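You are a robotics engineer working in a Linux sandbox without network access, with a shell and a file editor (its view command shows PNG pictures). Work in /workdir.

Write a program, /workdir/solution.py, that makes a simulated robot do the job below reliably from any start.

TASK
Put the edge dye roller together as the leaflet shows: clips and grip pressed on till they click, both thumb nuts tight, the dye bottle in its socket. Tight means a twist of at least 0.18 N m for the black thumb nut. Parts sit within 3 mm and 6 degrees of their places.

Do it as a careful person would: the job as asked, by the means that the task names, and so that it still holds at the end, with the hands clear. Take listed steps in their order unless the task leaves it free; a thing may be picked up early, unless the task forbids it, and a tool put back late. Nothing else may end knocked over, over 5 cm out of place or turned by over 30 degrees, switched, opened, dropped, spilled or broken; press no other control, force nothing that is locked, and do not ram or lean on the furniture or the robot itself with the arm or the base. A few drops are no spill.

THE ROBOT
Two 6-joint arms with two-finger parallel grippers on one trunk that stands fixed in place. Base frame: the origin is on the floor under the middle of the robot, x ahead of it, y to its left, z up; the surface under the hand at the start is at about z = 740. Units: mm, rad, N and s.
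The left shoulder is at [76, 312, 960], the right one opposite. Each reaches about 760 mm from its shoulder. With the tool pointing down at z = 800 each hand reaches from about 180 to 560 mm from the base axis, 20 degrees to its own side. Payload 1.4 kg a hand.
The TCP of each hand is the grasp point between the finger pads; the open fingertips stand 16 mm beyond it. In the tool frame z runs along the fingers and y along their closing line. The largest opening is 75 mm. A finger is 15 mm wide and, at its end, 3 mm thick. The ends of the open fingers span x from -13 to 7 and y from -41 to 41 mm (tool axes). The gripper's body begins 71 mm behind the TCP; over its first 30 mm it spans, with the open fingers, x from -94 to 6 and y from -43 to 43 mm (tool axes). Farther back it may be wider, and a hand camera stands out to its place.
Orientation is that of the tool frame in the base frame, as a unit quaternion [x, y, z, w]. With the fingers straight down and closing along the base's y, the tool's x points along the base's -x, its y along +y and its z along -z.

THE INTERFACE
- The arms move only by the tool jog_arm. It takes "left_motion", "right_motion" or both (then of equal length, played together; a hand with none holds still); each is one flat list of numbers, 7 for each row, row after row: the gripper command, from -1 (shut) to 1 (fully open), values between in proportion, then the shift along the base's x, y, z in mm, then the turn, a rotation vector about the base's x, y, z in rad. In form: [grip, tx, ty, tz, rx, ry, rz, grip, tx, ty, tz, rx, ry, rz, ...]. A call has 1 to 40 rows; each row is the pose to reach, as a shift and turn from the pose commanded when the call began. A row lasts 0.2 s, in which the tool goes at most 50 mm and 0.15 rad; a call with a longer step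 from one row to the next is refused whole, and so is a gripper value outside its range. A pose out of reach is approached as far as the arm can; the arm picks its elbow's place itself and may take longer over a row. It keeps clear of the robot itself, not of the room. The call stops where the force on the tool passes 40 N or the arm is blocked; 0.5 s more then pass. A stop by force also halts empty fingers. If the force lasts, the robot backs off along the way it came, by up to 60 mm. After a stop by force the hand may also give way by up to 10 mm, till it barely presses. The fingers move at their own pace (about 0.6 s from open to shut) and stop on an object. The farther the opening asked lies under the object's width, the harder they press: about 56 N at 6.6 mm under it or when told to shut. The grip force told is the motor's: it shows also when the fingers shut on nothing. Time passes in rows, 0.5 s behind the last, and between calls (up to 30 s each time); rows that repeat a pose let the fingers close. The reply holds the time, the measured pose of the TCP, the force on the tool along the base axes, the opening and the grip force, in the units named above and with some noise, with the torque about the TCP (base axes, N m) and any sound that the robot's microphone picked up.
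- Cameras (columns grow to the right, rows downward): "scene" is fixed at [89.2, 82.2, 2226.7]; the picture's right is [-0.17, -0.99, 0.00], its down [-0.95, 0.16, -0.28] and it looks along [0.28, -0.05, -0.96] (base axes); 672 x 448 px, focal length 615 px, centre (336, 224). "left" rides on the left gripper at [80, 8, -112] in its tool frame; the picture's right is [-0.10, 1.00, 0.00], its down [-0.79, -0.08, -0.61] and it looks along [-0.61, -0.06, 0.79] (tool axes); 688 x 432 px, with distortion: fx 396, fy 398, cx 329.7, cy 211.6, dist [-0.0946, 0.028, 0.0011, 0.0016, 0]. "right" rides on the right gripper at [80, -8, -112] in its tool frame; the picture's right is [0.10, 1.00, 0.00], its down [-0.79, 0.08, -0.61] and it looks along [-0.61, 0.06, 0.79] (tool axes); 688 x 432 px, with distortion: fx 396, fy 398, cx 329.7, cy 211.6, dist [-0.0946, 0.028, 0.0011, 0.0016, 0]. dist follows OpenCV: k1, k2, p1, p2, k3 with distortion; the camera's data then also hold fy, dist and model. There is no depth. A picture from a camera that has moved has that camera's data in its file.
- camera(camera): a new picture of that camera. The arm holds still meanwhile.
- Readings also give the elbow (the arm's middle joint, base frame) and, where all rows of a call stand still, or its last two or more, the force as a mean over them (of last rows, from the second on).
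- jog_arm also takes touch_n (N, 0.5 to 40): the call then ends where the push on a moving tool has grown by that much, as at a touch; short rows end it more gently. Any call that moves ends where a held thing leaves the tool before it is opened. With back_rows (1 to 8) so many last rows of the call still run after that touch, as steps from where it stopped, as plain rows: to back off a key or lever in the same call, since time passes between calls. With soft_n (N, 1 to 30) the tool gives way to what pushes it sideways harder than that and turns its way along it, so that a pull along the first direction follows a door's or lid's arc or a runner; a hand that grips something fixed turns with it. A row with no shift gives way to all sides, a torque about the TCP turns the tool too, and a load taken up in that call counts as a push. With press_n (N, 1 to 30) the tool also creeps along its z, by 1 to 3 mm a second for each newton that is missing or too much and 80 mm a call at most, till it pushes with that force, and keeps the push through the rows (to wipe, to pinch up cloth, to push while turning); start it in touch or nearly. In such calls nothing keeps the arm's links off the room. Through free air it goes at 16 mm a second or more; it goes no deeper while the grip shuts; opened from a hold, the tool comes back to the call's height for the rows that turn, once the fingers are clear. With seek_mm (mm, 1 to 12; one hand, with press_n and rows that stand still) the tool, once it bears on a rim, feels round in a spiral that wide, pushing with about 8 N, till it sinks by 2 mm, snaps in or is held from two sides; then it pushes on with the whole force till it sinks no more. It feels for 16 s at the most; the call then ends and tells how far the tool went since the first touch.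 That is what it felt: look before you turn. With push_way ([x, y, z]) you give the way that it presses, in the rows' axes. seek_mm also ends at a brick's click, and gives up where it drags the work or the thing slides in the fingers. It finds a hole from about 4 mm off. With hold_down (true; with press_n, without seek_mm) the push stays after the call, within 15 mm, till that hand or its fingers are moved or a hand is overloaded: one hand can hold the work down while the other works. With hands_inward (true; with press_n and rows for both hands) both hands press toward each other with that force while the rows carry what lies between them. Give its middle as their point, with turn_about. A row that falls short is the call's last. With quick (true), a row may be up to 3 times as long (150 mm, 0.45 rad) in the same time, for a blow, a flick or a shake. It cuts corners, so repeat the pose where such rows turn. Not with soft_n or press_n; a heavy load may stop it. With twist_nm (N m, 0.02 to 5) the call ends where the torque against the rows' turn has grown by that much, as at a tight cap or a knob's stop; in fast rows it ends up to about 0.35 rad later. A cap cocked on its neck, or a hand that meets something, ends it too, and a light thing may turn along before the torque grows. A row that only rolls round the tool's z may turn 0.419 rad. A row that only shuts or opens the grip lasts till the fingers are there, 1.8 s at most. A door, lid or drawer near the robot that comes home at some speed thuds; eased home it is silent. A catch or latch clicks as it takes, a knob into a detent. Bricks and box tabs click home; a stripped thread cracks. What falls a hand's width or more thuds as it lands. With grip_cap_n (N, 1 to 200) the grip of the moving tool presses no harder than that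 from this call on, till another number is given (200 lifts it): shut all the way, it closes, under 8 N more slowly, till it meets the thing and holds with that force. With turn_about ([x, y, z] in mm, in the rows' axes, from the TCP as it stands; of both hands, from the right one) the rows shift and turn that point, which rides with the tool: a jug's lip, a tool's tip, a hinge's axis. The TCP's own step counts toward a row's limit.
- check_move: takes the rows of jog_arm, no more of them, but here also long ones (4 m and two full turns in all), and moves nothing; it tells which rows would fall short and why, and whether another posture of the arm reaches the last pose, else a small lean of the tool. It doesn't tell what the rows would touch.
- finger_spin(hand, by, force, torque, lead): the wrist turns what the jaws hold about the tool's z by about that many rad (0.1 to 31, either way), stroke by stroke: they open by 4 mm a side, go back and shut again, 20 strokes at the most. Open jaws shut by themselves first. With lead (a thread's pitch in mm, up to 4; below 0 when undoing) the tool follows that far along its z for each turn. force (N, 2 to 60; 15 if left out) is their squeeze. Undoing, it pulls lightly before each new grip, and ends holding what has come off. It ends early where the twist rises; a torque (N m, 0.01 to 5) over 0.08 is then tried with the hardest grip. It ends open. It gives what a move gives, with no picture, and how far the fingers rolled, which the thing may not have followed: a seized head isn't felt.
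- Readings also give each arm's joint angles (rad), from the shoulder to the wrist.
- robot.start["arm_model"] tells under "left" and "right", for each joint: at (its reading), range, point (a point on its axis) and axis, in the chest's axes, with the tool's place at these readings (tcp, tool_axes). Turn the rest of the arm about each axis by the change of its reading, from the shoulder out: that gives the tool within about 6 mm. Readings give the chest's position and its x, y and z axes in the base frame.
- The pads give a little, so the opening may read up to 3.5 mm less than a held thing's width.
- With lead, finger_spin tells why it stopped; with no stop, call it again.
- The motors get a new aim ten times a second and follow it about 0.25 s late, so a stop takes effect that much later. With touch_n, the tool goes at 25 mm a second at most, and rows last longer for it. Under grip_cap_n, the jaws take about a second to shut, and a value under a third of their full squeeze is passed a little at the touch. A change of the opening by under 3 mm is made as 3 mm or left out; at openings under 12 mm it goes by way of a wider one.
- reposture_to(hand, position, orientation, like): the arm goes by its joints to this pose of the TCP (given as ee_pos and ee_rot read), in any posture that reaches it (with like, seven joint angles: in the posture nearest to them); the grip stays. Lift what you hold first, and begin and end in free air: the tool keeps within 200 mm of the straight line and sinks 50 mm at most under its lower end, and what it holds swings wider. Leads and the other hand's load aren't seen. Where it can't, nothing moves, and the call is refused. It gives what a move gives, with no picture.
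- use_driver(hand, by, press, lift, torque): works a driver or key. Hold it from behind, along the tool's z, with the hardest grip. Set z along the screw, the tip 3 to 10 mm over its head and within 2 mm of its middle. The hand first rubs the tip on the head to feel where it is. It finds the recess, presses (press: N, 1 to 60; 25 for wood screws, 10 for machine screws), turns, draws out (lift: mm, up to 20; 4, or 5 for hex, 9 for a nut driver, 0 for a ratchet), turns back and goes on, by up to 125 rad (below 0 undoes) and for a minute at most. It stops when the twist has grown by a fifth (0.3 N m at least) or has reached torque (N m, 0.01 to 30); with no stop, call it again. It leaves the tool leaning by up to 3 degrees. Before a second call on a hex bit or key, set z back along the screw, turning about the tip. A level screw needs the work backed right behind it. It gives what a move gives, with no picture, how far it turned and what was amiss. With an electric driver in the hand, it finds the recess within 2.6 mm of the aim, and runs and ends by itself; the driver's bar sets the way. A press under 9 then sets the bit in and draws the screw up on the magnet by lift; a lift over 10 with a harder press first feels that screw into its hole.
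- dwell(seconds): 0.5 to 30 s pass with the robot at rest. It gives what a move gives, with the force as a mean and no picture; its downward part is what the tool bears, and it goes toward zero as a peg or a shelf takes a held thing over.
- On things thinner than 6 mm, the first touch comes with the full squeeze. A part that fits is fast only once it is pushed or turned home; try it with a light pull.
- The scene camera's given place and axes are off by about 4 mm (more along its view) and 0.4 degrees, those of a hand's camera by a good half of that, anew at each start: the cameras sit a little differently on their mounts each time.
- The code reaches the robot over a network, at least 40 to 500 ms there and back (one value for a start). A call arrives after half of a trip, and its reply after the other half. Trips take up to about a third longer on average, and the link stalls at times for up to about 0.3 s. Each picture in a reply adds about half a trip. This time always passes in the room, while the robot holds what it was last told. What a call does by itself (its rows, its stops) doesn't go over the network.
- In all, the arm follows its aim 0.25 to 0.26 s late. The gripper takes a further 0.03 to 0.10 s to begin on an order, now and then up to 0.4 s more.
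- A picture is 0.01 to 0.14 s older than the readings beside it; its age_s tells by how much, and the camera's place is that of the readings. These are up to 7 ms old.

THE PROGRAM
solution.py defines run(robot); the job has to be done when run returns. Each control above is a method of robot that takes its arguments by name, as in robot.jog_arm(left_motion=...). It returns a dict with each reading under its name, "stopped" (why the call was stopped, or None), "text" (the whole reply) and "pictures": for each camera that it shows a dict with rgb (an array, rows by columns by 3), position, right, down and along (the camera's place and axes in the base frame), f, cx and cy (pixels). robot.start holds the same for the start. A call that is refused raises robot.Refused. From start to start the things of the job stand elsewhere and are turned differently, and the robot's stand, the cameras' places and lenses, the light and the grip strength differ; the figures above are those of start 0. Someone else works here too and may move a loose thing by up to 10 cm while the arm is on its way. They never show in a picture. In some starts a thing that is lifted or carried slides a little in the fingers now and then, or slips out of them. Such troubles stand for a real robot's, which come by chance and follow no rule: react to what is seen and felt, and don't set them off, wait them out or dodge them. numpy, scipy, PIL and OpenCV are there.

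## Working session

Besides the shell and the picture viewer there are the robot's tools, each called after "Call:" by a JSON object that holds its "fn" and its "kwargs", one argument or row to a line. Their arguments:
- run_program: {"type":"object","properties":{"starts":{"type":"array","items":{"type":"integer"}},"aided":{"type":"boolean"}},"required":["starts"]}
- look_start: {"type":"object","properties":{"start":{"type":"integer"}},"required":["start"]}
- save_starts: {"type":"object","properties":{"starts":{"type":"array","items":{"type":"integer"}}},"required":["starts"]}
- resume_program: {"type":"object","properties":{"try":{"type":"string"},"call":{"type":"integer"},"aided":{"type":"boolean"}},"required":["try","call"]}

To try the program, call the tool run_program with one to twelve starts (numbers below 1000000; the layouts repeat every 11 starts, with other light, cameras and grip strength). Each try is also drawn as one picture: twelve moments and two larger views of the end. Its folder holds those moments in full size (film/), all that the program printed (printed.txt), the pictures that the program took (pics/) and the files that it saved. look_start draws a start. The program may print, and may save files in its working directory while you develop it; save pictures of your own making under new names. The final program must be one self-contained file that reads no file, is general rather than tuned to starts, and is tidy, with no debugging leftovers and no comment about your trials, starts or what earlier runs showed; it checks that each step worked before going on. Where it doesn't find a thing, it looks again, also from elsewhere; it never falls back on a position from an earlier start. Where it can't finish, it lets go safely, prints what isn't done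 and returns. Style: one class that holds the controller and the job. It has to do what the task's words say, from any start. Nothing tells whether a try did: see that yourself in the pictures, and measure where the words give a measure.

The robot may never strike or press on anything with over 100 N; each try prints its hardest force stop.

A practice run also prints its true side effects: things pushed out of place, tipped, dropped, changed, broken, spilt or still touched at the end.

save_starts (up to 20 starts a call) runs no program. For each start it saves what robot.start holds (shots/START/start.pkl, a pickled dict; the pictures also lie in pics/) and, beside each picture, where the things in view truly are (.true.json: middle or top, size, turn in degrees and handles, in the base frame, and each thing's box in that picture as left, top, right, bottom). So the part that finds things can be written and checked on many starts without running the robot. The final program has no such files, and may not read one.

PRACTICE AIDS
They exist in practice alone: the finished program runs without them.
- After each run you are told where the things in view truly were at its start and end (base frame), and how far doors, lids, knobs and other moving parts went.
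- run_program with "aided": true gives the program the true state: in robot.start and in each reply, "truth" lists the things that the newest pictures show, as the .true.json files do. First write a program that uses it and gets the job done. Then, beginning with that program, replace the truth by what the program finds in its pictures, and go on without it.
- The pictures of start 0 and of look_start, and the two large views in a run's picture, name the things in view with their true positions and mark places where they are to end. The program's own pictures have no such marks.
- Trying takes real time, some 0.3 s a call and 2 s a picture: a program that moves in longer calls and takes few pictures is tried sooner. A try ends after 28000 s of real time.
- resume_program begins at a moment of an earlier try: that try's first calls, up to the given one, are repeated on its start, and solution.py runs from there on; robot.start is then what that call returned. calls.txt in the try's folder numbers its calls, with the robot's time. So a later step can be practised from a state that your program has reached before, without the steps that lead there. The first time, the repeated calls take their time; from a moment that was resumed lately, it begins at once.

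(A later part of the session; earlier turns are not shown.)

```bash
cd /workdir; wc -l src/*.py; cat src/a_geom.py src/b_parts.py
```

```text
   357 src/a_geom.py
   175 src/b_parts.py
   236 src/c_arm.py
   209 src/d_see.py
  1162 src/e_job.py
  2139 total
from collections import Counter
from functools import cache
from itertools import product
from types import SimpleNamespace as Record

import cv2
import numpy as np
from scipy.ndimage import gaussian_filter1d
from scipy.spatial import ConvexHull
from scipy.spatial.transform import Rotation

X, Y, Z = np.eye(3)
inv = np.linalg.inv
norm = np.linalg.norm
rad = np.radians


# ---------------------------------------------------------------- geometry

def unit(v):
    return np.asarray(v, float) / (norm(v, axis=-1, keepdims=True) + 1e-12)


def rot(vector):
    return cv2.Rodrigues(np.array(vector, float))[0]


def turn(axis, degrees):
    return rot(np.asarray(axis) * rad(degrees))


def rotvec(R):
    return Rotation.from_matrix(R[:3, :3]).as_rotvec()


def frame(p=(0, 0, 0), R=None):
    M = np.eye(4)
    M[:3, 3] = p
    if R is not None:
        M[:3, :3] = R
    return M


def carry(M, points):
    return np.asarray(points, float) @ M[:3, :3].T + M[:3, 3]


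def shifted(M, by):
    return frame(M[:3, 3] + by, M[:3, :3])


def nudged(M, twist):
    """M turned about its own origin by twist[3:] and shifted by twist[:3] (outer axes)."""
    return frame(M[:3, 3] + twist[:3], rot(twist[3:]) @ M[:3, :3])


def gap(A, B):
    """The twist that takes pose B to pose A."""
    return np.r_[A[:3, 3] - B[:3, 3], rotvec(A[:3, :3] @ B[:3, :3].T)]


def lever(offset):
    """Carries a twist over to a point that lies offset from its own."""
    A = np.eye(6)
    A[:3, 3:] = np.cross(np.eye(3), offset).T
    return A


def in_axes(R):
    return np.kron(np.eye(2), R[:3, :3])


def doubt(shift, lift, tilt, yaw):
    """A covariance of a pose, from mm sideways and upward and degrees of tilt and yaw."""
    return np.diag(np.square([shift, shift, lift, rad(tilt), rad(tilt), rad(yaw)]))


def distance(A, B):
    """How far apart two poses are, a radian counting as 300 mm."""
    twist = gap(A, B)
    return max(norm(twist[:3]), 300 * norm(twist[3:]))


def heading(v):
    return np.degrees(np.arctan2(v[1], v[0]))


def angle(a, b):
    return np.degrees(np.arccos(np.clip(unit(a) @ unit(b), -1, 1)))


def swing(a, b):
    """The shortest turn that takes direction a to direction b."""
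    return turn(unit(np.cross(a, b)), angle(a, b))


# ---------------------------------------------------------------- shapes
# A shape is a union of convex solids, with points sampled along its edges.

TONES = dict(table=(200, 200, 190), green=(52, 95, 70), wood=(170, 120, 66), red=(175, 48, 43),
             black=(45, 45, 47), blue=(40, 78, 155), brass=(175, 130, 25), cream=(200, 197, 182),
             brown=(52, 32, 28), white=(200, 200, 205), steel=(np.nan,) * 3)


def hull(corners, tone, step=3.0, edges=True):
    corners = np.array(corners, float)
    planes = np.unique(ConvexHull(corners).equations.round(4) + 0.0, axis=0)
    on = np.abs(corners @ planes[:, :3].T + planes[:, 3]) < 0.03
    rows = []
    for i in range(len(planes) if edges else 0):
        for j in range(i):
            both = corners[on[:, i] & on[:, j]]
            if len(both) == 2:
                n = max(1, round(norm(both[1] - both[0]) / step))
                for s in (np.arange(n) + 0.5) / n:
                    rows.append([both[0] + s * (both[1] - both[0]), unit(both[1] - both[0]),
                                 planes[i, :3], planes[j, :3]])
    middle = corners.mean(axis=0)
    return Record(planes=planes, corners=corners, tone=tone, rows=np.reshape(rows, (-1, 4, 3)), hole=False,
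                  middle=middle, radius=norm(corners - middle, axis=1).max())


def box(xs, ys, zs, tone, step=3.0, edges=True):
    return hull([(x, y, z) for x in xs for y in ys for z in zs], tone, step, edges)


def rod(centre, axis, span, radius, tone, step=3.0, hole=False):
    """A cylinder, or a cone where two radii are given; a hole shows its rims and hides nothing."""
    u = unit(np.cross(axis, Y if abs(axis[2]) > 0.9 else Z))
    v = np.cross(axis, u)
    radii = np.broadcast_to(radius, 2)
    ends = [np.array(centre, float) + s * axis for s in span]

    def spoke(a):
        return np.cos(a) * u + np.sin(a) * v

    def side(a):
        return unit(spoke(a) + axis * (radii[0] - radii[1]) / (span[1] - span[0]))

    rows = []
    for end, r, sign in zip(ends, radii, (-1, 1)):
        for a in np.linspace(0, 2 * np.pi, max(12, round(2 * np.pi * r / step)), endpoint=False):
            rows.append([end + r * spoke(a), spoke(a + np.pi / 2), sign * axis, -side(a) if hole else side(a)])
    n = max(2, round((span[1] - span[0]) / step))
    for a in np.arange(0 if hole else 30) * np.pi / 15:
        p, q = (end + r * spoke(a) for end, r in zip(ends, radii))
        for s in (np.arange(n) + 0.5) / n:
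            rows.append([p + s * (q - p), unit(q - p), side(a - np.pi / 30), side(a + np.pi / 30)])
    corners = [end + r * spoke(a) for end, r in zip(ends, radii) for a in np.arange(12) * np.pi / 6]
    solid = hull(corners, tone, edges=False)
    solid.rows, solid.hole = np.array(rows), hole
    return solid


def rounded_rim(half_length, half_width, height, radius, tone):
    """The outer edges of an open box with rounded corners; like a hole, it hides nothing."""
    solid = hull([((half_length - radius * (1 - np.cos(a))) * s, (half_width - radius * (1 - np.sin(a))) * t, z)
                  for s, t, z, a in product((-1, 1), (-1, 1), (0, height), np.linspace(0, np.pi / 2, 5))], tone)
    solid.hole = True
    return solid


def set_off(solid, by):
    planes = np.c_[solid.planes[:, :3], solid.planes[:, 3] - solid.planes[:, :3] @ by]
    return Record(planes=planes, corners=solid.corners + by, tone=solid.tone, middle=solid.middle + by,
                  radius=solid.radius)


def depth_in(solid, points):
    return -(points @ solid.planes[:, :3].T + solid.planes[:, 3]).max(axis=-1)


def shape(*parts):
    """Joins solids and drops the edges that the union hides or smooths over."""
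    solids = [s for s in parts if not s.hole]
    rows, tones = [], []
    for part in parts:
        p, _, n1, n2 = part.rows.transpose(1, 0, 2)
        keep = np.ones(len(p), bool)
        if not part.hole:
            others = [s for s in solids if s is not part]
            alike = [s for s in others if s.tone == part.tone]

            def inside(a, b, among):
                return sum((depth_in(s, p + 0.2 * (a * n1 + b * n2)) > 0 for s in among), np.zeros(len(p))) > 0

            keep = ~inside(1, 1, others) | (inside(1, -1, others) != inside(-1, 1, others))
            keep &= inside(1, 1, others) | ~(inside(1, -1, alike) | inside(-1, 1, alike))
        rows.append(part.rows[keep])
        tones += [TONES[part.tone]] * keep.sum()
    corners = np.concatenate([s.corners for s in solids])
    middle = (corners.min(axis=0) + corners.max(axis=0)) / 2
    return Record(solids=solids, rows=np.concatenate(rows), tones=np.reshape(tones, (-1, 3)), corners=corners,
                  middle=middle, radius=norm(corners - middle, axis=1).max())


def first_hits(items, eye, points):
    """Where the rays from eye through points first meet the placed shapes: fraction of the way, and tone."""
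    rays = points - eye
    reach = np.full(len(points), np.inf)
    tones = np.tile(np.array(TONES['table'], float), (len(points), 1))
    for form, pose in items:
        start, local = (eye - pose[:3, 3]) @ pose[:3, :3], rays @ pose[:3, :3]
        ways = unit(local)

        def passing(ball):
            to = ball.middle - start
            return np.flatnonzero(to @ to - (ways @ to) ** 2 < ball.radius ** 2)

        for solid in form.solids if len(passing(form)) else ():
            near = passing(solid)
            if not len(near):
                continue
            slope = local[near] @ solid.planes[:, :3].T + 1e-12
            t = -(solid.planes[:, :3] @ start + solid.planes[:, 3]) / slope
            enter = np.where(slope < 0, t, 0).max(axis=1)
            hit = (enter < np.where(slope > 0, t, np.inf).min(axis=1)) & (enter < reach[near])
            reach[near[hit]] = enter[hit]
            tones[near[hit]] = TONES[solid.tone]
    return reach, tones


# ---------------------------------------------------------------- pictures

def project(picture, camera, points):
    """Pixels and depths of points, seen from the camera pose."""
    c = carry(inv(camera), points)
    depth = np.maximum(c[..., 2], 1.0)
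    x, y = np.clip(c[..., 0] / depth, -1.5, 1.5), np.clip(c[..., 1] / depth, -1.5, 1.5)
    k1, k2, p1, p2, k3 = picture.get('dist', np.zeros(5))
    r2 = x * x + y * y
    gain = 1 + r2 * (k1 + r2 * (k2 + r2 * k3))
    u = x * gain + 2 * p1 * x * y + p2 * (r2 + 2 * x * x)
    v = y * gain + p1 * (r2 + 2 * y * y) + 2 * p2 * x * y
    pixels = np.stack([u * picture['f'] + picture['cx'], v * picture.get('fy', picture['f']) + picture['cy']], -1)
    return pixels, c[..., 2]


def sight(picture, camera, pixels):
    """Unit rays through pixels."""
    K = np.array([[picture['f'], 0, picture['cx']], [0, picture.get('fy', picture['f']), picture['cy']], [0, 0, 1]])
    flat = cv2.undistortPoints(np.reshape(pixels, (-1, 1, 2)).astype(float), K,
                               np.array(picture.get('dist', np.zeros(5)), float))[:, 0]
    return unit(np.c_[flat, np.ones(len(flat))] @ camera[:3, :3].T)


def given_camera(picture):
    axes = np.array([picture['right'], picture['down'], picture['along']]).T
    return frame(picture['position'], Rotation.from_matrix(axes).as_matrix())


def in_frame(picture, pixels, depth, border=3):
    height, width = picture['rgb'].shape[:2]
    return (depth > 30) & (pixels > border).all(-1) & (pixels < (width - border, height - border)).all(-1)


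def outline(picture, camera, form, pose, scene, border=3):
    """The edge points of a placed shape that the camera should see, and the colour step due at each."""
    eye = camera[:3, 3]
    p = carry(pose, form.rows[:, 0])
    along, n1, n2 = (form.rows[:, k] @ pose[:3, :3].T for k in (1, 2, 3))
    way = unit(eye - p)
    f1, f2 = (n1 * way).sum(1), (n2 * way).sum(1)
    rim = f1 * f2 < 0
    pixels, depth = project(picture, camera, p)
    crease = (f1 > 0.06) & (f2 > 0.06) & ((n1 * n2).sum(1) < 0.9)
    end_on = np.abs((along * way).sum(1)) > 0.97
    k = np.flatnonzero((rim | crease) & in_frame(picture, pixels, depth, border) & ~end_on)
    across = unit(np.cross(along[k], way[k]))
    across *= np.sign((across * (n1 + n2)[k]).sum(1, keepdims=True) + 1e-9)
    beside = np.where(rim[k], depth[k] * 1.2 / picture['f'], 0)
    reach, tones = first_hits(scene, eye, p[k] + across * beside[:, None])
    clear = (1 - reach) * depth[k] < np.where(rim[k], 2.2, 0.7)
    due = np.where(rim[k, None], tones - form.tones[k], np.nan)
    k, across, due = k[clear], across[clear], due[clear]
    run = unit(project(picture, camera, p[k] + 0.5 * along[k])[0] - pixels[k])
    normal = run[:, ::-1] * (1, -1)
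    step = ((project(picture, camera, p[k] + 0.1 * across)[0] - pixels[k]) * normal).sum(1, keepdims=True) * 10
    return Record(points=p[k], pixels=pixels[k], normal=normal * np.sign(step), due=due, rim=rim[k],
                  tones=form.tones[k], gain=across * np.abs(step))


def hue(colours):
    """What is left of colours when their brightness is taken out, and so is much the same in light and shade."""
    grey = colours.mean(axis=-1, keepdims=True)
    return (colours - grey) / (grey + 12)


def edge_marks(picture, line, span, count=5):
    """For each outline point the likeliest edges within span pixels across it: offsets and strengths."""
    offsets = np.arange(-span - 3, span + 3.01, 0.5)
    grid = line.pixels[:, None] + offsets[None, :, None] * line.normal[:, None]
    run = (line.normal[:, ::-1] * (1, -1))[:, None]
    strips = [cv2.remap(picture['levels'], (grid + s * run).astype(np.float32), None, cv2.INTER_LINEAR,
                        borderMode=cv2.BORDER_REPLICATE) for s in (-1.3, 0, 1.3)]
    colours = sum(strips) / 3
    slope = gaussian_filter1d(colours, 1.3, axis=1, order=1) * 2
    askew = norm(gaussian_filter1d(strips[2] - strips[0], 1.3, axis=1), axis=2) / 2.6
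    contrast = np.nan_to_num(norm(line.due, axis=1))[:, None]
    known = contrast > 45
    size = norm(slope, axis=2)
    alike = (slope * unit(np.nan_to_num(line.due))[:, None]).sum(2) / (size + 1e-6)
    tint = np.nan_to_num(hue(line.tones + line.due) - hue(line.tones))[:, None]
    tinted = (gaussian_filter1d(hue(colours), 2.5, axis=1, order=1) * tint).sum(2) / ((tint * tint).sum(2) + 0.3)
    fits = np.where(known, np.clip(np.maximum(0.25 + 1.5 * alike, 24 * tinted - 0.4), 0.03, 1), 1)
    floor = 1.5 + 0.025 * colours.mean(axis=2) + 0.025 * contrast * known
    a, b, c = size[:, :-2], size[:, 1:-1], size[:, 2:]
    strength = np.where((b > a) & (b >= c) & (np.abs(offsets[1:-1]) <= span),
                        (fits * size ** 2 / (size ** 2 + floor ** 2 + 5 * askew ** 2))[:, 1:-1], 0)
    where = offsets[1:-1] + 0.25 * np.clip((a - c) / np.minimum(a - 2 * b + c, -1e-6), -1, 1)
    best = np.argsort(-strength, axis=1)[:, :count]
    return np.take_along_axis(where, best, 1), np.take_along_axis(strength, best, 1)


def support(where, strength, moved, blur):
    """How well marks lie on an outline that was moved across itself, and each mark's share in that."""
    near = strength * np.exp(-0.5 * ((where - moved[:, None]) / blur) ** 2)
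    total = near.sum(1) + 0.12
    return near.max(1), near / total[:, None]


def best_shift(J, where, strength, root, mean, span, rng):
    """The parameter change (prior: mean, and root of the covariance) that lays an outline on marks within span.

    Returns the change and the information that the picture gives about it."""
    A = J @ root
    rest = J @ mean
    worth = min(1.0, 6.0 / np.sqrt(len(J)))

    def settle(e):
        for blur in (1.8, 1.4, 1.1, 0.9, 0.8, 0.7):
            share = support(where, strength, A @ e + rest, blur)[1]
            w = share.sum(1) * worth / blur ** 2
            aim = (share * where).sum(1) / (share.sum(1) + 1e-9) - rest
            e = np.linalg.solve((A.T * w) @ A + np.eye(6), A.T @ (w * aim))
        fit = support(where, strength, A @ e + rest, 1.0)[0]
        return worth * np.log(fit + 0.2).sum() - 0.5 * e @ e, e, w

    def scattered(seeds, count, pixels):
        scatter = np.linalg.cholesky(inv(A.T @ A / len(A) * 6 / pixels ** 2 + np.eye(6)))
        steps = rng.normal(size=(count * len(seeds), 6)) * rng.uniform(0.4, 1.3, (count * len(seeds), 1))
        return np.r_[seeds, np.repeat(seeds, count, axis=0) + steps @ scatter.T]

    kept = here = np.linalg.solve(root, -mean)[None]
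    if span > 5:
        bins = np.arange(-span - 6, span + 6, 0.5)
        few = rng.permutation(len(J))[:240]
        for count, pixels, blur, keep in ((1800, span * 0.7, max(1.8, span / 6), 40),
                                          (30, span * 0.3, max(1.5, span / 9), 20), (30, span * 0.15, 1.2, 4)):
            tries = scattered(kept, count, pixels)
            table = np.log(0.2 + (strength[few, :, None] * np.exp(
                -0.5 * ((where[few, :, None] - bins) / blur) ** 2)).max(1))
            at = np.clip((tries @ A[few].T + rest[few] - bins[0]) * 2 + 0.5, 0, len(bins) - 1).astype(int)
            score = table[np.arange(len(few)), at].mean(1) * len(J) * worth - 0.5 * (tries ** 2).sum(1)
            kept = tries[np.argsort(-score)[:keep]]
        kept = np.r_[here, kept]
    _, e, w = max(map(settle, kept), key=lambda r: r[0])
    return root @ e + mean, (J.T * w) @ J

# ---------------------------------------------------------------- the kit
# Each part is described as it sits in the finished roller, in the base's axes.

TABLE = 740.0
ORIGIN = np.zeros(3)
SIDES = (-1, 1)
LEVEL = np.eye(3)


def pinch(point, axis, width, face, cost=0.0):
    """Two opposite faces for the pads: where to aim, the closing line, and the faces' extent (low, high)."""
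    return Record(point=np.array(point, float), axis=axis, width=width, face=np.array(face, float), cost=cost)


def kind(name, parts, seats=(), pinches=(), rests=(LEVEL,), falls=(), fold=1, axis=Z, weight=0.0, way=-Z, entry=0.0,
         stop=0.0, drop=0.0, slack=(1.2, 1.2), play=(0.7, 0.7, 0.3, 0.4, 0.4, 0.6), press=(), host=None):
    """A sort of thing.

    rests: ways to set it down; falls: other ways it may lie; fold: the order of its symmetry about axis.
    It goes in along way. It meets a rim at entry before its seat, unless it is within slack (along x, and across), and
    slides in till stop before it, the last drop of that by itself. play: how loosely it sits, in mm and degrees;
    press: the forces to try till it snaps; host: the sort that takes it."""
    form = shape(*parts)
    return Record(name=name, form=form, laden=form, middle=form.middle, radius=form.radius, weight=weight,
                  seats=[frame(p) for p in seats], pinches=pinches, rests=rests, falls=falls, axis=axis, round=fold > 2,
                  spins=np.array([frame(R=turn(axis, 360 * k / fold)) for k in range(fold)]),
                  way=way, entry=entry, stop=stop, drop=drop, slack=np.array(slack), press=press, host=host,
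                  play=np.diag(np.r_[play[:3], rad(play[3:])] ** 2), riders=(), grasps=None)


def base_solids():
    solids = [box((-79.6, 79.6), (-99.8, 99.8), (0, 11.3), 'green', 4),
              rod((30.2, 78.2, 0), Z, (11.3, 27.6), 20.4, 'green'),
              rod((30.2, 78.2, 0), Z, (11.3, 27.6), 16.5, 'green', hole=True)]
    for s in SIDES:
        y, wall = 36.5 * s, (11.3, 25.3)
        solids += [box((62.7 * s, 77.7 * s), (-13.6, 39.7), (11.3, 67.4), 'green'),
                   rod((70 * s, 28, 0), Z, (67.4, 87.1), 2.6, 'steel', 2),
                   box((49.2 * s, 52.9 * s), (-19.7, 19.7), (11.3, 16.8), 'green'),
                   box((-12, 12), (99.8 * s, 122.2 * s), (0, 2.9), 'steel')]
        for t in SIDES:
            solids += [box((-49.7, 49.7), (y + 5.5 * t, y + 9.4 * t), wall, 'green'),
                       box((45.7 * t, 49.7 * t), (y - 5.5, y + 5.5), wall, 'green')]
    return solids


BASE = kind('base', base_solids())
PARTS_BOARD = kind('parts board', [
    box((-85, 85), (-145, 145), (0, 8.3), 'wood', 5),
    *[box((-65, 5), (y + 5.5 * s, y + 11.3 * s), (8.3, 20), 'wood', 5) for y in (25, -35) for s in SIDES],
    *[box((60 + 3 * s, 60 + 9 * s), (y - 4, y + 4), (8.3, 19), 'wood', 5) for y in (15, -45) for s in SIDES],
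    *[box((x, x + 10), (-120, -100), (8.3, 17), 'wood', 5) for x in (-70, -50, 0, 20)]])
ROLLER_REST = kind('roller rest', [
    box((-90, 90), (-150, 150), (0, 8.3), 'wood', 5),
    *[box((40.4 * s, 50 * s), (-145, -20.4), (8.3, 20.2), 'wood', 5) for s in SIDES],
    *[box((-50 + 5 * s, -50 + 18 * s), (y - 4, y + 4), (8.3, 44), 'wood', 5) for y in (55, 135) for s in SIDES],
    *[box((40 + 13 * s, 40 + 17 * s), (117, 146), (8.3, 14), 'wood', 5) for s in SIDES]])
TROUGH = kind('trough', [
    rounded_rim(47.8, 25.8, 27.6, 4.3, 'cream'), box((-46, 46), (-24, 24), (0, 2), 'cream', edges=False),
    *[box((-44, 44), (24 * s, 25.8 * s), (0, 27.6), 'cream', edges=False) for s in SIDES],
    *[box((46 * s, 47.8 * s), (-22, 22), (0, 27.6), 'cream', edges=False) for s in SIDES]],
    seats=[(0, 0, 12)], fold=2, weight=0.4, entry=14, slack=(1.3, 1.3), play=(0.8, 0.8, 0.3, 0.4, 0.4, 0.9),
    pinches=[pinch((0, 0, 23), Y, 52, ((-48, 0, 0), (48, 0, 28))),
             *[pinch((47 * s, 0, 21), X, 2, ((47 * s, -24, 2), (47 * s, 24, 28)), 3) for s in SIDES],
             pinch((0, 25, 21), Y, 2, ((-46, 25, 2), (46, 25, 28)), 3)])
CHEEK = kind('cheek', [
    box(xs, (-5, 5), (0, top), 'steel', 2) for xs, top in
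    (((-45, -12.9), 46), ((-12.9, -3.3), 32), ((-3.3, 22.7), 46), ((22.7, 29), 30), ((29, 45), 46))],
    seats=[(0, -36.5, 12), (0, 36.5, 12)], weight=1.1, entry=14, slack=(0.9, 0.8), play=(0.5, 0.4, 0.3, 2, 0.4, 0.4),
    rests=(LEVEL, *[turn(axis, 90 * s) for axis in (X, Y) for s in SIDES]),
    pinches=[pinch((4, 0, 39), Y, 10, ((-3, 0, 0), (22, 0, 46))),
             *[pinch((9, 3 * s, 23), Z, 46, ((-3, -5, 23), (22, 5, 23)), 1) for s in SIDES]])
ROLLER = kind('roller', [
    rod(ORIGIN, Y, (-9.8, 9.8), 27.9, 'brass'), rod(ORIGIN, Y, (-63.4, 46.2), 4, 'steel', 2),
    *[rod((0, 28 * s, 0), Y, (-2.3, 2.3), 6.4, 'steel', 2) for s in SIDES]],
    seats=[(-8, 0, 48)], fold=24, axis=Y, weight=4.0, entry=16.5, slack=(1.0, 1.3), play=(0.7, 1.2, 0.3, 0.4, 0.4, 0.7),
    host=CHEEK, falls=(turn(X, 24), turn(X, -33)), pinches=[pinch((0, 0, 16), Y, 20, ((-14, 0, 5), (14, 0, 26)))])
WIPER = kind('wiper', [box((-2.3, 2.3), (-45.8, 45.8), (0.5, 15.2), 'black', 2),
                       box((-1.4, 1.4), (-13.7, 13.7), (15.2, 23.7), 'black', 2)],
             seats=[(25.9, 0, 42)], fold=2, weight=0.1, entry=16, slack=(0.8, 9), play=(0.6, 1.8, 0.3, 0.4, 2, 0.6),
             host=CHEEK,
             pinches=[pinch((0, 0, 19), X, 5, ((0, -13, 0), (0, 13, 24))),
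                      pinch((0, 0, 20), Y, 27, ((-2.5, 0, 15), (2.5, 0, 24)), 0.5)])
CLIP = kind('clip', [box((-13.8, 13.8), (-6.8, 6.8), (6, 14), 'red', 1.5),
                     box((-3.7, 3.7), (-3.9, 3.9), (0, 6), 'red', 1.5)],
            seats=[(-8, -36.5, 53), (-8, 36.5, 53)], fold=2, weight=0.05, entry=5, stop=1.2, slack=(1.1, 9),
            play=(0.8, 1.5, 0.6, 2, 1, 2), press=(22, 26, 30), host=CHEEK,
            rests=(LEVEL, turn(X, 180), turn(X, 90)), falls=(turn(Y, 90), turn(Y, 28)),
            pinches=[*[pinch((x, 0, 10 + x / 5), Y, 14, ((-14, 0, 6), (14, 0, 14)), x / 8) for x in (0, 7)],
                     *[pinch((0, 0, z), X, 28, ((0, -7, 6), (0, 7, 14)), cost) for z, cost in ((10, 0.3), (7, 0.9))]])
GRIP = kind('grip', [rod(ORIGIN, Y, (-9.6, 9.6), 15.7, 'black', 2),
                     rod(ORIGIN, Y, (-4, 9.6), 4.2, 'black', 1.5, hole=True)],
            seats=[(-8, -60, 48)], fold=24, axis=Y, weight=0.2, way=Y, entry=14, play=(1, 2.5, 0.6, 0.8, 0.4, 0.8),
            press=(16, 20, 24, 28), host=ROLLER,
            rests=(LEVEL, turn(X, 90), turn(X, -90)),
            pinches=[pinch(ORIGIN, X, 32, ((0, -10, -2), (0, 10, 2)))])
PLATE = kind('plate', [
    *[box(xs, ys, (0, 4.8), 'steel') for xs, ys in (((-80, 80), (-29, -23.6)), ((-80, 80), (1.5, 29)),
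                                                    ((-80, -31.4), (-23.6, 1.5)), ((15, 80), (-23.6, 1.5)))],
    *[rod((70 * s, 17, 0), Z, (0, 4.8), 3.8, 'steel', 1.5, hole=True) for s in SIDES]],
    seats=[(0, 11, 68.2)], weight=3.0, entry=19, drop=4,
    pinches=[pinch((x, 0, z), Y, 58, ((-80, 0, 0), (80, 0, 5)), cost)
             for x, z, cost in ((0, 1, 0), (12, 1, 0), (6, 2.5, 3), (6, 4, 4), (6, 5.5, 5))])
FENCE = kind('fence', [
    box((-80, 80), (-13.5, 13.5), (0, 3.8), 'blue'), box((-35.6, 35.6), (-13.5, -8.6), (3.8, 20), 'blue'),
    *[rod((70 * s, 1.5, 0), Z, (0, 3.8), 3.8, 'blue', 1.5, hole=True) for s in SIDES]],
    seats=[(0, 26.5, 73)], weight=0.4, entry=14.5, pinches=[pinch((0, -11, 13), Y, 5, ((-35, -11, 4), (35, -11, 20)))])
NUT = kind('nut', [rod(ORIGIN, Z, (12.6, 24.6), 13.7, 'black', 2), rod(ORIGIN, Z, (0, 12.6), 9.15, 'steel', 2),
                   rod(ORIGIN, Z, (0, 24.6), 3.1, 'black', 1.5, hole=True)],
           seats=[(-70, 28, 77.5), (70, 28, 77.5)], fold=24, weight=0.3, entry=10, stop=6, slack=(1.4, 1.4),
           play=(0.4, 0.4, 2.5, 1, 1, 1),
           rests=(LEVEL, turn(X, 180), turn(X, 90)), falls=(turn(X, 70),),
           pinches=[pinch((0, 0, 19), Y, 27, ((-3, 0, 12.6), (3, 0, 25))),
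                    pinch((0, 0, 6), Y, 18, ((-2, 0, 0), (2, 0, 12.6)), 1)])
BOTTLE = kind('bottle', [
    rod(ORIGIN, Z, span, radius, tone) for span, radius, tone in
    (((0, 19.8), 16, 'brown'), ((19.8, 54.5), 16, 'white'), ((54.5, 59), 16, 'brown'), ((59, 69.2), (16, 8.8), 'brown'),
     ((69.2, 80.6), 8.8, 'white'), ((80.6, 97), (4.1, 1.8), 'white'))],
    seats=[(30.2, 78.2, 12)], fold=24, weight=0.6, entry=15.6, slack=(0.9, 0.9), play=(0.4, 0.4, 0.3, 0.8, 0.8, 1),
    rests=(LEVEL, turn(X, 90)),
    pinches=[pinch((0, 0, z), Y, 32, ((-2, 0, 2), (2, 0, 59))) for z in (50, 36)])

STEPS = (TROUGH, CHEEK, ROLLER, WIPER, CLIP, GRIP, PLATE, FENCE, NUT, BOTTLE)
FIXTURES = (BASE, PARTS_BOARD, ROLLER_REST)
LOOSE = (BOTTLE, TROUGH, NUT, CLIP)


def stow(board, *riders):
    """Tells which parts lie ready on a board, and where."""
    forms = [(board.form, ORIGIN)] + [(sort.form, np.array(place, float)) for sort, place in riders]
    board.riders = riders
    board.laden = Record(solids=[set_off(solid, place) for form, place in forms for solid in form.solids],
                         rows=np.concatenate([form.rows + np.outer((1, 0, 0, 0), place) for form, place in forms]),
                         tones=np.concatenate([form.tones for form, _ in forms]),
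                         middle=board.middle, radius=board.radius)


stow(PARTS_BOARD, (CHEEK, (-30, 25, 9)), (CHEEK, (-30, -35, 9)), (WIPER, (60, -15, 9)))
stow(ROLLER_REST, (ROLLER, (-50, 95, 41)), (GRIP, (40, 131, 25)), (PLATE, (0, -51, 21)), (FENCE, (0, -125, 21)))


def lowest(form, pose):
    return carry(pose, form.corners)[:, 2].min()


def resting(sort, R, place):
    """The pose of a part turned by R, with its middle over place and its lowest point at place's height."""
    pose = frame(place - R @ sort.middle, R)
    return shifted(pose, Z * (place[2] - lowest(sort.form, pose)))


def nearest_spin(sort, pose, other):
    """Of the poses that look the same as this one, the one that is turned most like the other."""
    same = pose @ sort.spins
    return same[np.argmax((same[:, :3, :3] * other[:3, :3]).sum(axis=(1, 2)))]


def misplacement(sort, pose, due):
    """The twist from where a part should be to where it is, leaving out turns that don't show."""
    if sort.round:
        pose = frame(pose[:3, 3], swing(due[:3, :3] @ sort.axis, pose[:3, :3] @ sort.axis) @ due[:3, :3])
    return gap(nearest_spin(sort, pose, due), due)


def stances(sort, step, fallen=True):
    """The distinct orientations in which a part can lie on a level surface, step degrees apart."""
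    if not sort.seats:
        return [turn(Z, yaw) for yaw in np.arange(-48, 49, step)]
    found = []
    for R in sort.rests + sort.falls * fallen:
        period = 360 / len(sort.spins) if abs((R @ sort.axis)[2]) > 0.99 else 360
        found += [turn(Z, yaw) @ R for yaw in np.arange(0, period - 1e-6, step)]
    return found
```

```bash
cd /workdir; cat src/c_arm.py
```

```text
# ---------------------------------------------------------------- the arm and its hand

DOWN = np.diag([-1.0, 1.0, -1.0])
UPPER_ARM, FOREARM, WRIST_LINK, ELBOW_BEND, SHOULDER_OUT = 264.0, 252.24, 74.0, 0.2402, 20.0
WRIST_TO_TCP = np.array([44.0, 0.0, 166.3])
LIMITS = np.array([(-1.6, 1.6), (-0.6, 1.9), (0.42, 2.8), (-1.5, 1.5), (-1.5, 1.5), (-2.03, 2.03)])
STIFFNESS = np.array([80.0, 80.0, 80.0, 10.0, 10.0, 10.0])
DRAG = np.array([3.5, -8.0, 8.0, 6.0, -5.0, 5.0]) * 1e-3
FLAW_DOUBT = np.square(np.r_[[rad(1.9)] * 6, [rad(2.4)] * 4, [2.2] * 3, [rad(0.7)] * 3, [1.9 / 300] * 9,
                             [1.0] * 3, [rad(0.2)] * 3])
FLAWS = len(FLAW_DOUBT)
TRUNK_FRONT, TRUNK_TOP = 160.0, 870.0
HAND_CORNERS = np.array([(x, y * side, z) for side in SIDES for x, y, z in (
    (7, 41, 16), (10, 60, -60), (-102, 60, -45), (-90, 45, -215), (0, 45, -215), (106, 24, -100), (106, 24, -138))], float)
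WIDEST = 75.0
FINGERTIP = 16.0
LEAN_STEP = 7.5


def forward(shoulder, q):
    a, b, t = q[1], q[1] + q[2] - ELBOW_BEND, q[1] + q[2] + q[3]
    out = SHOULDER_OUT + UPPER_ARM * np.sin(a) + FOREARM * np.sin(b) + WRIST_LINK * np.sin(t)
    up = UPPER_ARM * np.cos(a) + FOREARM * np.cos(b) + WRIST_LINK * np.cos(t)
    R = rot(Z * q[0]) @ rot(Y * (t - np.pi)) @ rot(X * q[4]) @ rot(Z * q[5]) @ DOWN
    return frame(shoulder + (out * np.cos(q[0]), out * np.sin(q[0]), up) + R @ WRIST_TO_TCP, R)


def inverse(shoulder, poses, offsets=0.0):
    """Joint angles for tool poses, and the room left to the joints' limits and the trunk (negative: out of reach)."""
    R, (low, high) = poses[..., :3, :3], LIMITS.T + offsets
    wrist = poses[..., :3, 3] - R @ WRIST_TO_TCP - shoulder
    az = np.arctan2(wrist[..., 1], wrist[..., 0])
    c, s = np.cos(az), np.sin(az)
    across = c[..., None] * R[..., 1, :] - s[..., None] * R[..., 0, :]
    t = np.pi + np.arctan2(-c * R[..., 0, 2] - s * R[..., 1, 2], -R[..., 2, 2])
    out = np.hypot(wrist[..., 0], wrist[..., 1]) - SHOULDER_OUT - WRIST_LINK * np.sin(t)
    up = wrist[..., 2] - WRIST_LINK * np.cos(t)
    stretch = (out ** 2 + up ** 2 - UPPER_ARM ** 2 - FOREARM ** 2) / (2 * UPPER_ARM * FOREARM)
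    longest = np.cos(low[2] - ELBOW_BEND)
    bend = np.arccos(np.clip(stretch, -1, longest))
    a = np.arctan2(out, up) - np.arctan2(FOREARM * np.sin(bend), UPPER_ARM + FOREARM * np.cos(bend))
    q = np.stack([az, a, bend + ELBOW_BEND, t - a - bend - ELBOW_BEND, np.arcsin(np.clip(across[..., 2], -1, 1)),
                  np.arctan2(-across[..., 0], across[..., 1])], -1)
    room = np.minimum(q - low, high - q)
    room[..., 2] = np.minimum(high[2] - q[..., 2], (longest - stretch) * 2)
    ahead, above = (poses[..., k, 3:] + R[..., k, :] @ HAND_CORNERS.T - edge
                    for k, edge in ((0, TRUNK_FRONT), (2, TRUNK_TOP)))
    return q, np.minimum(room.min(-1), (np.maximum(ahead, above).min(-1) - 25) / 150)


def jacobian(shoulder, q):
    here = forward(shoulder, q)
    outward, across = np.array([np.cos(q[0]), np.sin(q[0]), 0]), np.array([-np.sin(q[0]), np.cos(q[0]), 0])
    a, b, t = q[1], q[1] + q[2] - ELBOW_BEND, q[1] + q[2] + q[3]
    links = [SHOULDER_OUT * outward] + [size * (np.sin(lean) * outward + np.cos(lean) * Z)
                                        for size, lean in ((UPPER_ARM, a), (FOREARM, b), (WRIST_LINK, t))]
    pivots = shoulder + np.cumsum([np.zeros(3), *links, np.zeros(3)], axis=0)
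    axes = np.array([Z, across, across, across, np.sin(t) * Z - np.cos(t) * outward, -here[:3, 2]])
    return np.r_[np.cross(axes, here[:3, 3] - pivots).T, axes.T]


def joint_flaws(shoulder, pose):
    J = jacobian(shoulder, inverse(shoulder, pose)[0])
    return np.c_[J, J[:, 1:5] * J[2, 1:5] / 1000]


@cache
def mid_flaws(*shoulder):
    middle = np.add(shoulder, (340, -50 * np.sign(shoulder[1]), -110))
    return middle, joint_flaws(np.array(shoulder), frame(middle, aimed(0, 10, 0))) * np.repeat((1, 0), 3)[:, None]


def flaw_basis(shoulder, pose):
    """How the true tool pose departs from the read one: by the joints' offsets and sag, by a shift and turn of the
    whole arm, by a warp of its space, and by what is left over here and now."""
    middle, there = mid_flaws(*shoulder)
    warp = np.kron(pose[:3, 3] - middle, np.eye(6, 3))
    return np.c_[joint_flaws(shoulder, pose) - there, np.eye(6), warp, np.eye(6)]


def within_reach(shoulder, pose):
    """The pose, moved level along the arm and tipped as far as it takes to reach it."""
    if inverse(shoulder, pose)[1] >= 0.015:
        return pose
    outward = unit((pose[:3, 3] - shoulder) * (1, 1, 0))
    shifts, tips = np.arange(-120, 121, 3), np.arange(-24, 25, 1.5)
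    tries = np.array([[nudged(pose, np.r_[ORIGIN, np.cross(Z, outward) * rad(tip)])] * len(shifts) for tip in tips])
    tries[..., :3, 3] += np.outer(shifts, outward)
    worth = np.minimum(inverse(shoulder, tries)[1], 0.015) * 1e4 - np.hypot(shifts, 4 * tips[:, None])
    return tries[np.unravel_index(worth.argmax(), worth.shape)]


def eased(length, pace):
    """Fractions of a move, one a row, that speed up to pace mm a row and slow down again."""
    for count in range(1, 200):
        steps = np.minimum(np.minimum(np.arange(count) + 1, count - np.arange(count)) * pace / 3, pace)
        if steps.sum() >= length:
            break
    return np.cumsum(steps) / steps.sum()


def line_to(start, end, pace):
    return [nudged(start, gap(end, start) * s) for s in eased(distance(start, end), pace)]


def aimed(azimuth, pitch, roll):
    return turn(Z, azimuth) @ turn(Y, -pitch) @ turn(Z, roll) @ DOWN


def finger_shape(side):
    """The part of a finger that the hand's camera sees, with its pad in the plane y = 0."""
    knee = [(7.05, 0.06, -11), (7.05, 7.54, -11), (-29.5, 0.9, -11), (-29.5, 2.9, -11)]
    tip = [(x, y, 16.1) for x in (-5.4, 6.9) for y in (0.06, 2.84)]
    root = [(7.5, 0.06, -50), (7.5, 23.4, -50), (-40.2, 0.9, -30), (-40.2, 2.9, -30)]
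    form = shape(hull(np.array(tip + knee) * (1, side, 1), 'black', 1.5),
                 hull(np.array(knee + root) * (1, side, 1), 'black', 3))
    x, z = form.rows[:, 0, 0], form.rows[:, 0, 2]
    seen = (z > -45) & ((z > -27) | (x > 0))
    form.rows, form.tones = form.rows[seen], form.tones[seen]
    return form


FINGERS = {side: finger_shape(side) for side in SIDES}
KNUCKLES = {side: shape(hull(np.array([(x, y, z) for x, z in ((8, -46), (8, -75), (-100, -75), (-100, -40), (-60, -30),
                                                              (-40, -22)) for y in (-0.5, 25 if z < -39 else 6)])
                             * (1, side, 1), 'black', edges=False)) for side in SIDES}
PALM = shape(box((-100, 10), (-64, 64), (-100, -60), 'black', edges=False))


def hand_items(tool, opening):
    """The hand as placed shapes that can hide things from its camera."""
    return [(PALM, tool)] + [(forms[side], tool @ frame((0, side * opening / 2, 0)))
                             for side in SIDES for forms in (FINGERS, KNUCKLES)]


def along_line(corners, step):
    corners = np.array(corners, float)
    return np.concatenate([np.linspace(a, b, int(norm(b - a) / step) + 2) for a, b in zip(corners, corners[1:])])


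def lattice(low, high, step):
    axes = [np.linspace(a, b, int((b - a) / step + 0.999) + 1) for a, b in zip(low, high)]
    return np.stack(np.meshgrid(*axes), -1).reshape(-1, 3)


FINGER_SKIN = np.concatenate([
    along_line([(7, 0, -20), (7, 0, 16), (-5.4, 0, 16), (-30, 0, -10)], 3.5),
    along_line([(7, 7.5, -11), (7, 2.9, 16), (-5.4, 2.9, 16), (-30, 5, -10)], 3.5),
    along_line([(7, 7.5, -11), (8, 24, -52), (9, 24, -70)], 6), along_line([(7, 0, -20), (9, 0, -60)], 8),
    along_line([(-30, 2, -10), (-48, 3, -23), (-68, 4, -33), (-102, 5, -41), (-102, 24, -56), (8, 24, -52)], 7),
    along_line([(-30, 7, -11), (-50, 20, -42)], 7), along_line([(-12, 6, -4), (-20, 21, -45)], 7)])
HAND_SKIN = np.concatenate([
    lattice((-100, -48, -62), (12, 48, -62), 20), lattice((12, -48, -95), (12, 48, -75), 20),
    lattice((-100, -48, -95), (-100, 48, -95), 20), along_line([(-10, 0, -114), (70, 0, -114)], 9),
    lattice((66, -24, -138), (106, 24, -100), 14), lattice((-90, -45, -215), (0, 45, -125), 45)])


def skin(opening):
    """Points on the hand's outside, in the tool frame."""
    return np.concatenate([(FINGER_SKIN + Y * opening / 2) * (1, side, 1) for side in SIDES] + [HAND_SKIN])


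def on_pad(points):
    """Whether points, given in the tool frame, lie within a pad's outline."""
    x, z = points[..., 0], points[..., 2]
    return (x < 6.5) & (z < 15.5) & (z > -14) & (x > z - 20.5)


def grasp(sort, p, pose):
    """A tool pose in a part's frame, with the middle of the pads' hold and a cost for how weak that is."""
    face = lattice(*p.face, 1.5)
    held = face[on_pad(carry(inv(pose), face))]
    extent = np.sqrt(held.var(axis=0).sum()) if len(held) > 3 else 0.0
    points = carry(pose, np.r_[skin(p.width + 3), skin(p.width + 10)])
    points = points[norm(points - sort.middle, axis=1) < sort.radius + 2]
    free = extent > 1.7 and not any((depth_in(solid, points) > -1.2).any() for solid in sort.form.solids)
    return Record(pose=pose, pinch=p, spot=held.mean(axis=0) if len(held) else p.point,
                  cost=p.cost + (3.5 / extent) ** 2 if free else np.inf)


def grasps_of(sort):
    """All grasps of a part; those that follow each other differ by one step of lean about the closing line."""
    if sort.grasps is None:
        sort.grasps = []
        for p, depth, flip, lean in product(sort.pinches, (1, 3, 5.5, 8.5, 12.5), SIDES, np.arange(0, 360, LEAN_STEP)):
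            z = turn(p.axis, lean) @ (X if p.axis[2] else -Z)
            R = np.array([np.cross(p.axis * flip, z), p.axis * flip, z]).T
            sort.grasps.append(grasp(sort, p, frame(p.point - R @ (0.5, 0, FINGERTIP - depth), R)))
    return sort.grasps


# ---------------------------------------------------------------- free space
# What stands on the table is kept as a map of heights, one cell a square millimetre.

MAP_CORNER, MAP_SIZE = np.array([130, -840]), (800, 1680)
MARGINS = (1, 2, 4, 8)


def height_maps(items):
    """The heights of placed shapes, grown by each of MARGINS."""
    tops = np.full(MAP_SIZE, TABLE, np.float32)
    for form, pose in items:
        for solid in form.solids:
            corners = carry(pose, solid.corners)[:, :2] - MAP_CORNER
            (x0, y0), (x1, y1) = (np.clip(np.round(c), 0, MAP_SIZE).astype(int)
                                  for c in (corners.min(axis=0), corners.max(axis=0) + 1))
            normals = solid.planes[:, :3] @ pose[:3, :3].T
            offsets = solid.planes[:, 3] - normals @ pose[:3, 3]
            x, y = np.arange(x0, x1)[:, None] + MAP_CORNER[0], np.arange(y0, y1) + MAP_CORNER[1]
            top, bottom = np.full((2, x1 - x0, y1 - y0), np.inf) * np.reshape((1, -1), (2, 1, 1))
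            for n, d in zip(normals, offsets):
                z = -(n[0] * x + n[1] * y + d) / (n[2] if abs(n[2]) > 1e-4 else 1e-4)
                top, bottom = (top, np.maximum(bottom, z)) if n[2] < -1e-4 else (np.minimum(top, z), bottom)
            tops[x0:x1, y0:y1] = np.maximum(tops[x0:x1, y0:y1], np.where(top > bottom, top, 0))
    return [cv2.dilate(tops, cv2.getStructuringElement(cv2.MORPH_ELLIPSE, (2 * m + 1,) * 2)) + m for m in MARGINS]


def height_at(heights, points):
    cells = np.clip(np.round(points[..., :2] - MAP_CORNER), 0, np.subtract(MAP_SIZE, 1)).astype(np.int32)
    return heights[cells[..., 0], cells[..., 1]]


def clearance(maps, poses, points):
    """For each pose the widest of MARGINS that the points, riding with it, keep from everything; else 0."""
    room = np.zeros(len(poses))
    for first in range(0, len(poses), 500):
        left = np.arange(first, min(first + 500, len(poses)))
        block = poses[left].astype(np.float32)
        placed = points.astype(np.float32) @ block[:, :3, :3].transpose(0, 2, 1) + block[:, None, :3, 3]
        for margin, heights in zip(MARGINS, maps):
            free = (placed[..., 2] >= height_at(heights, placed)).all(axis=1)
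            left, placed = left[free], placed[free]
            room[left] = margin
    return room
```

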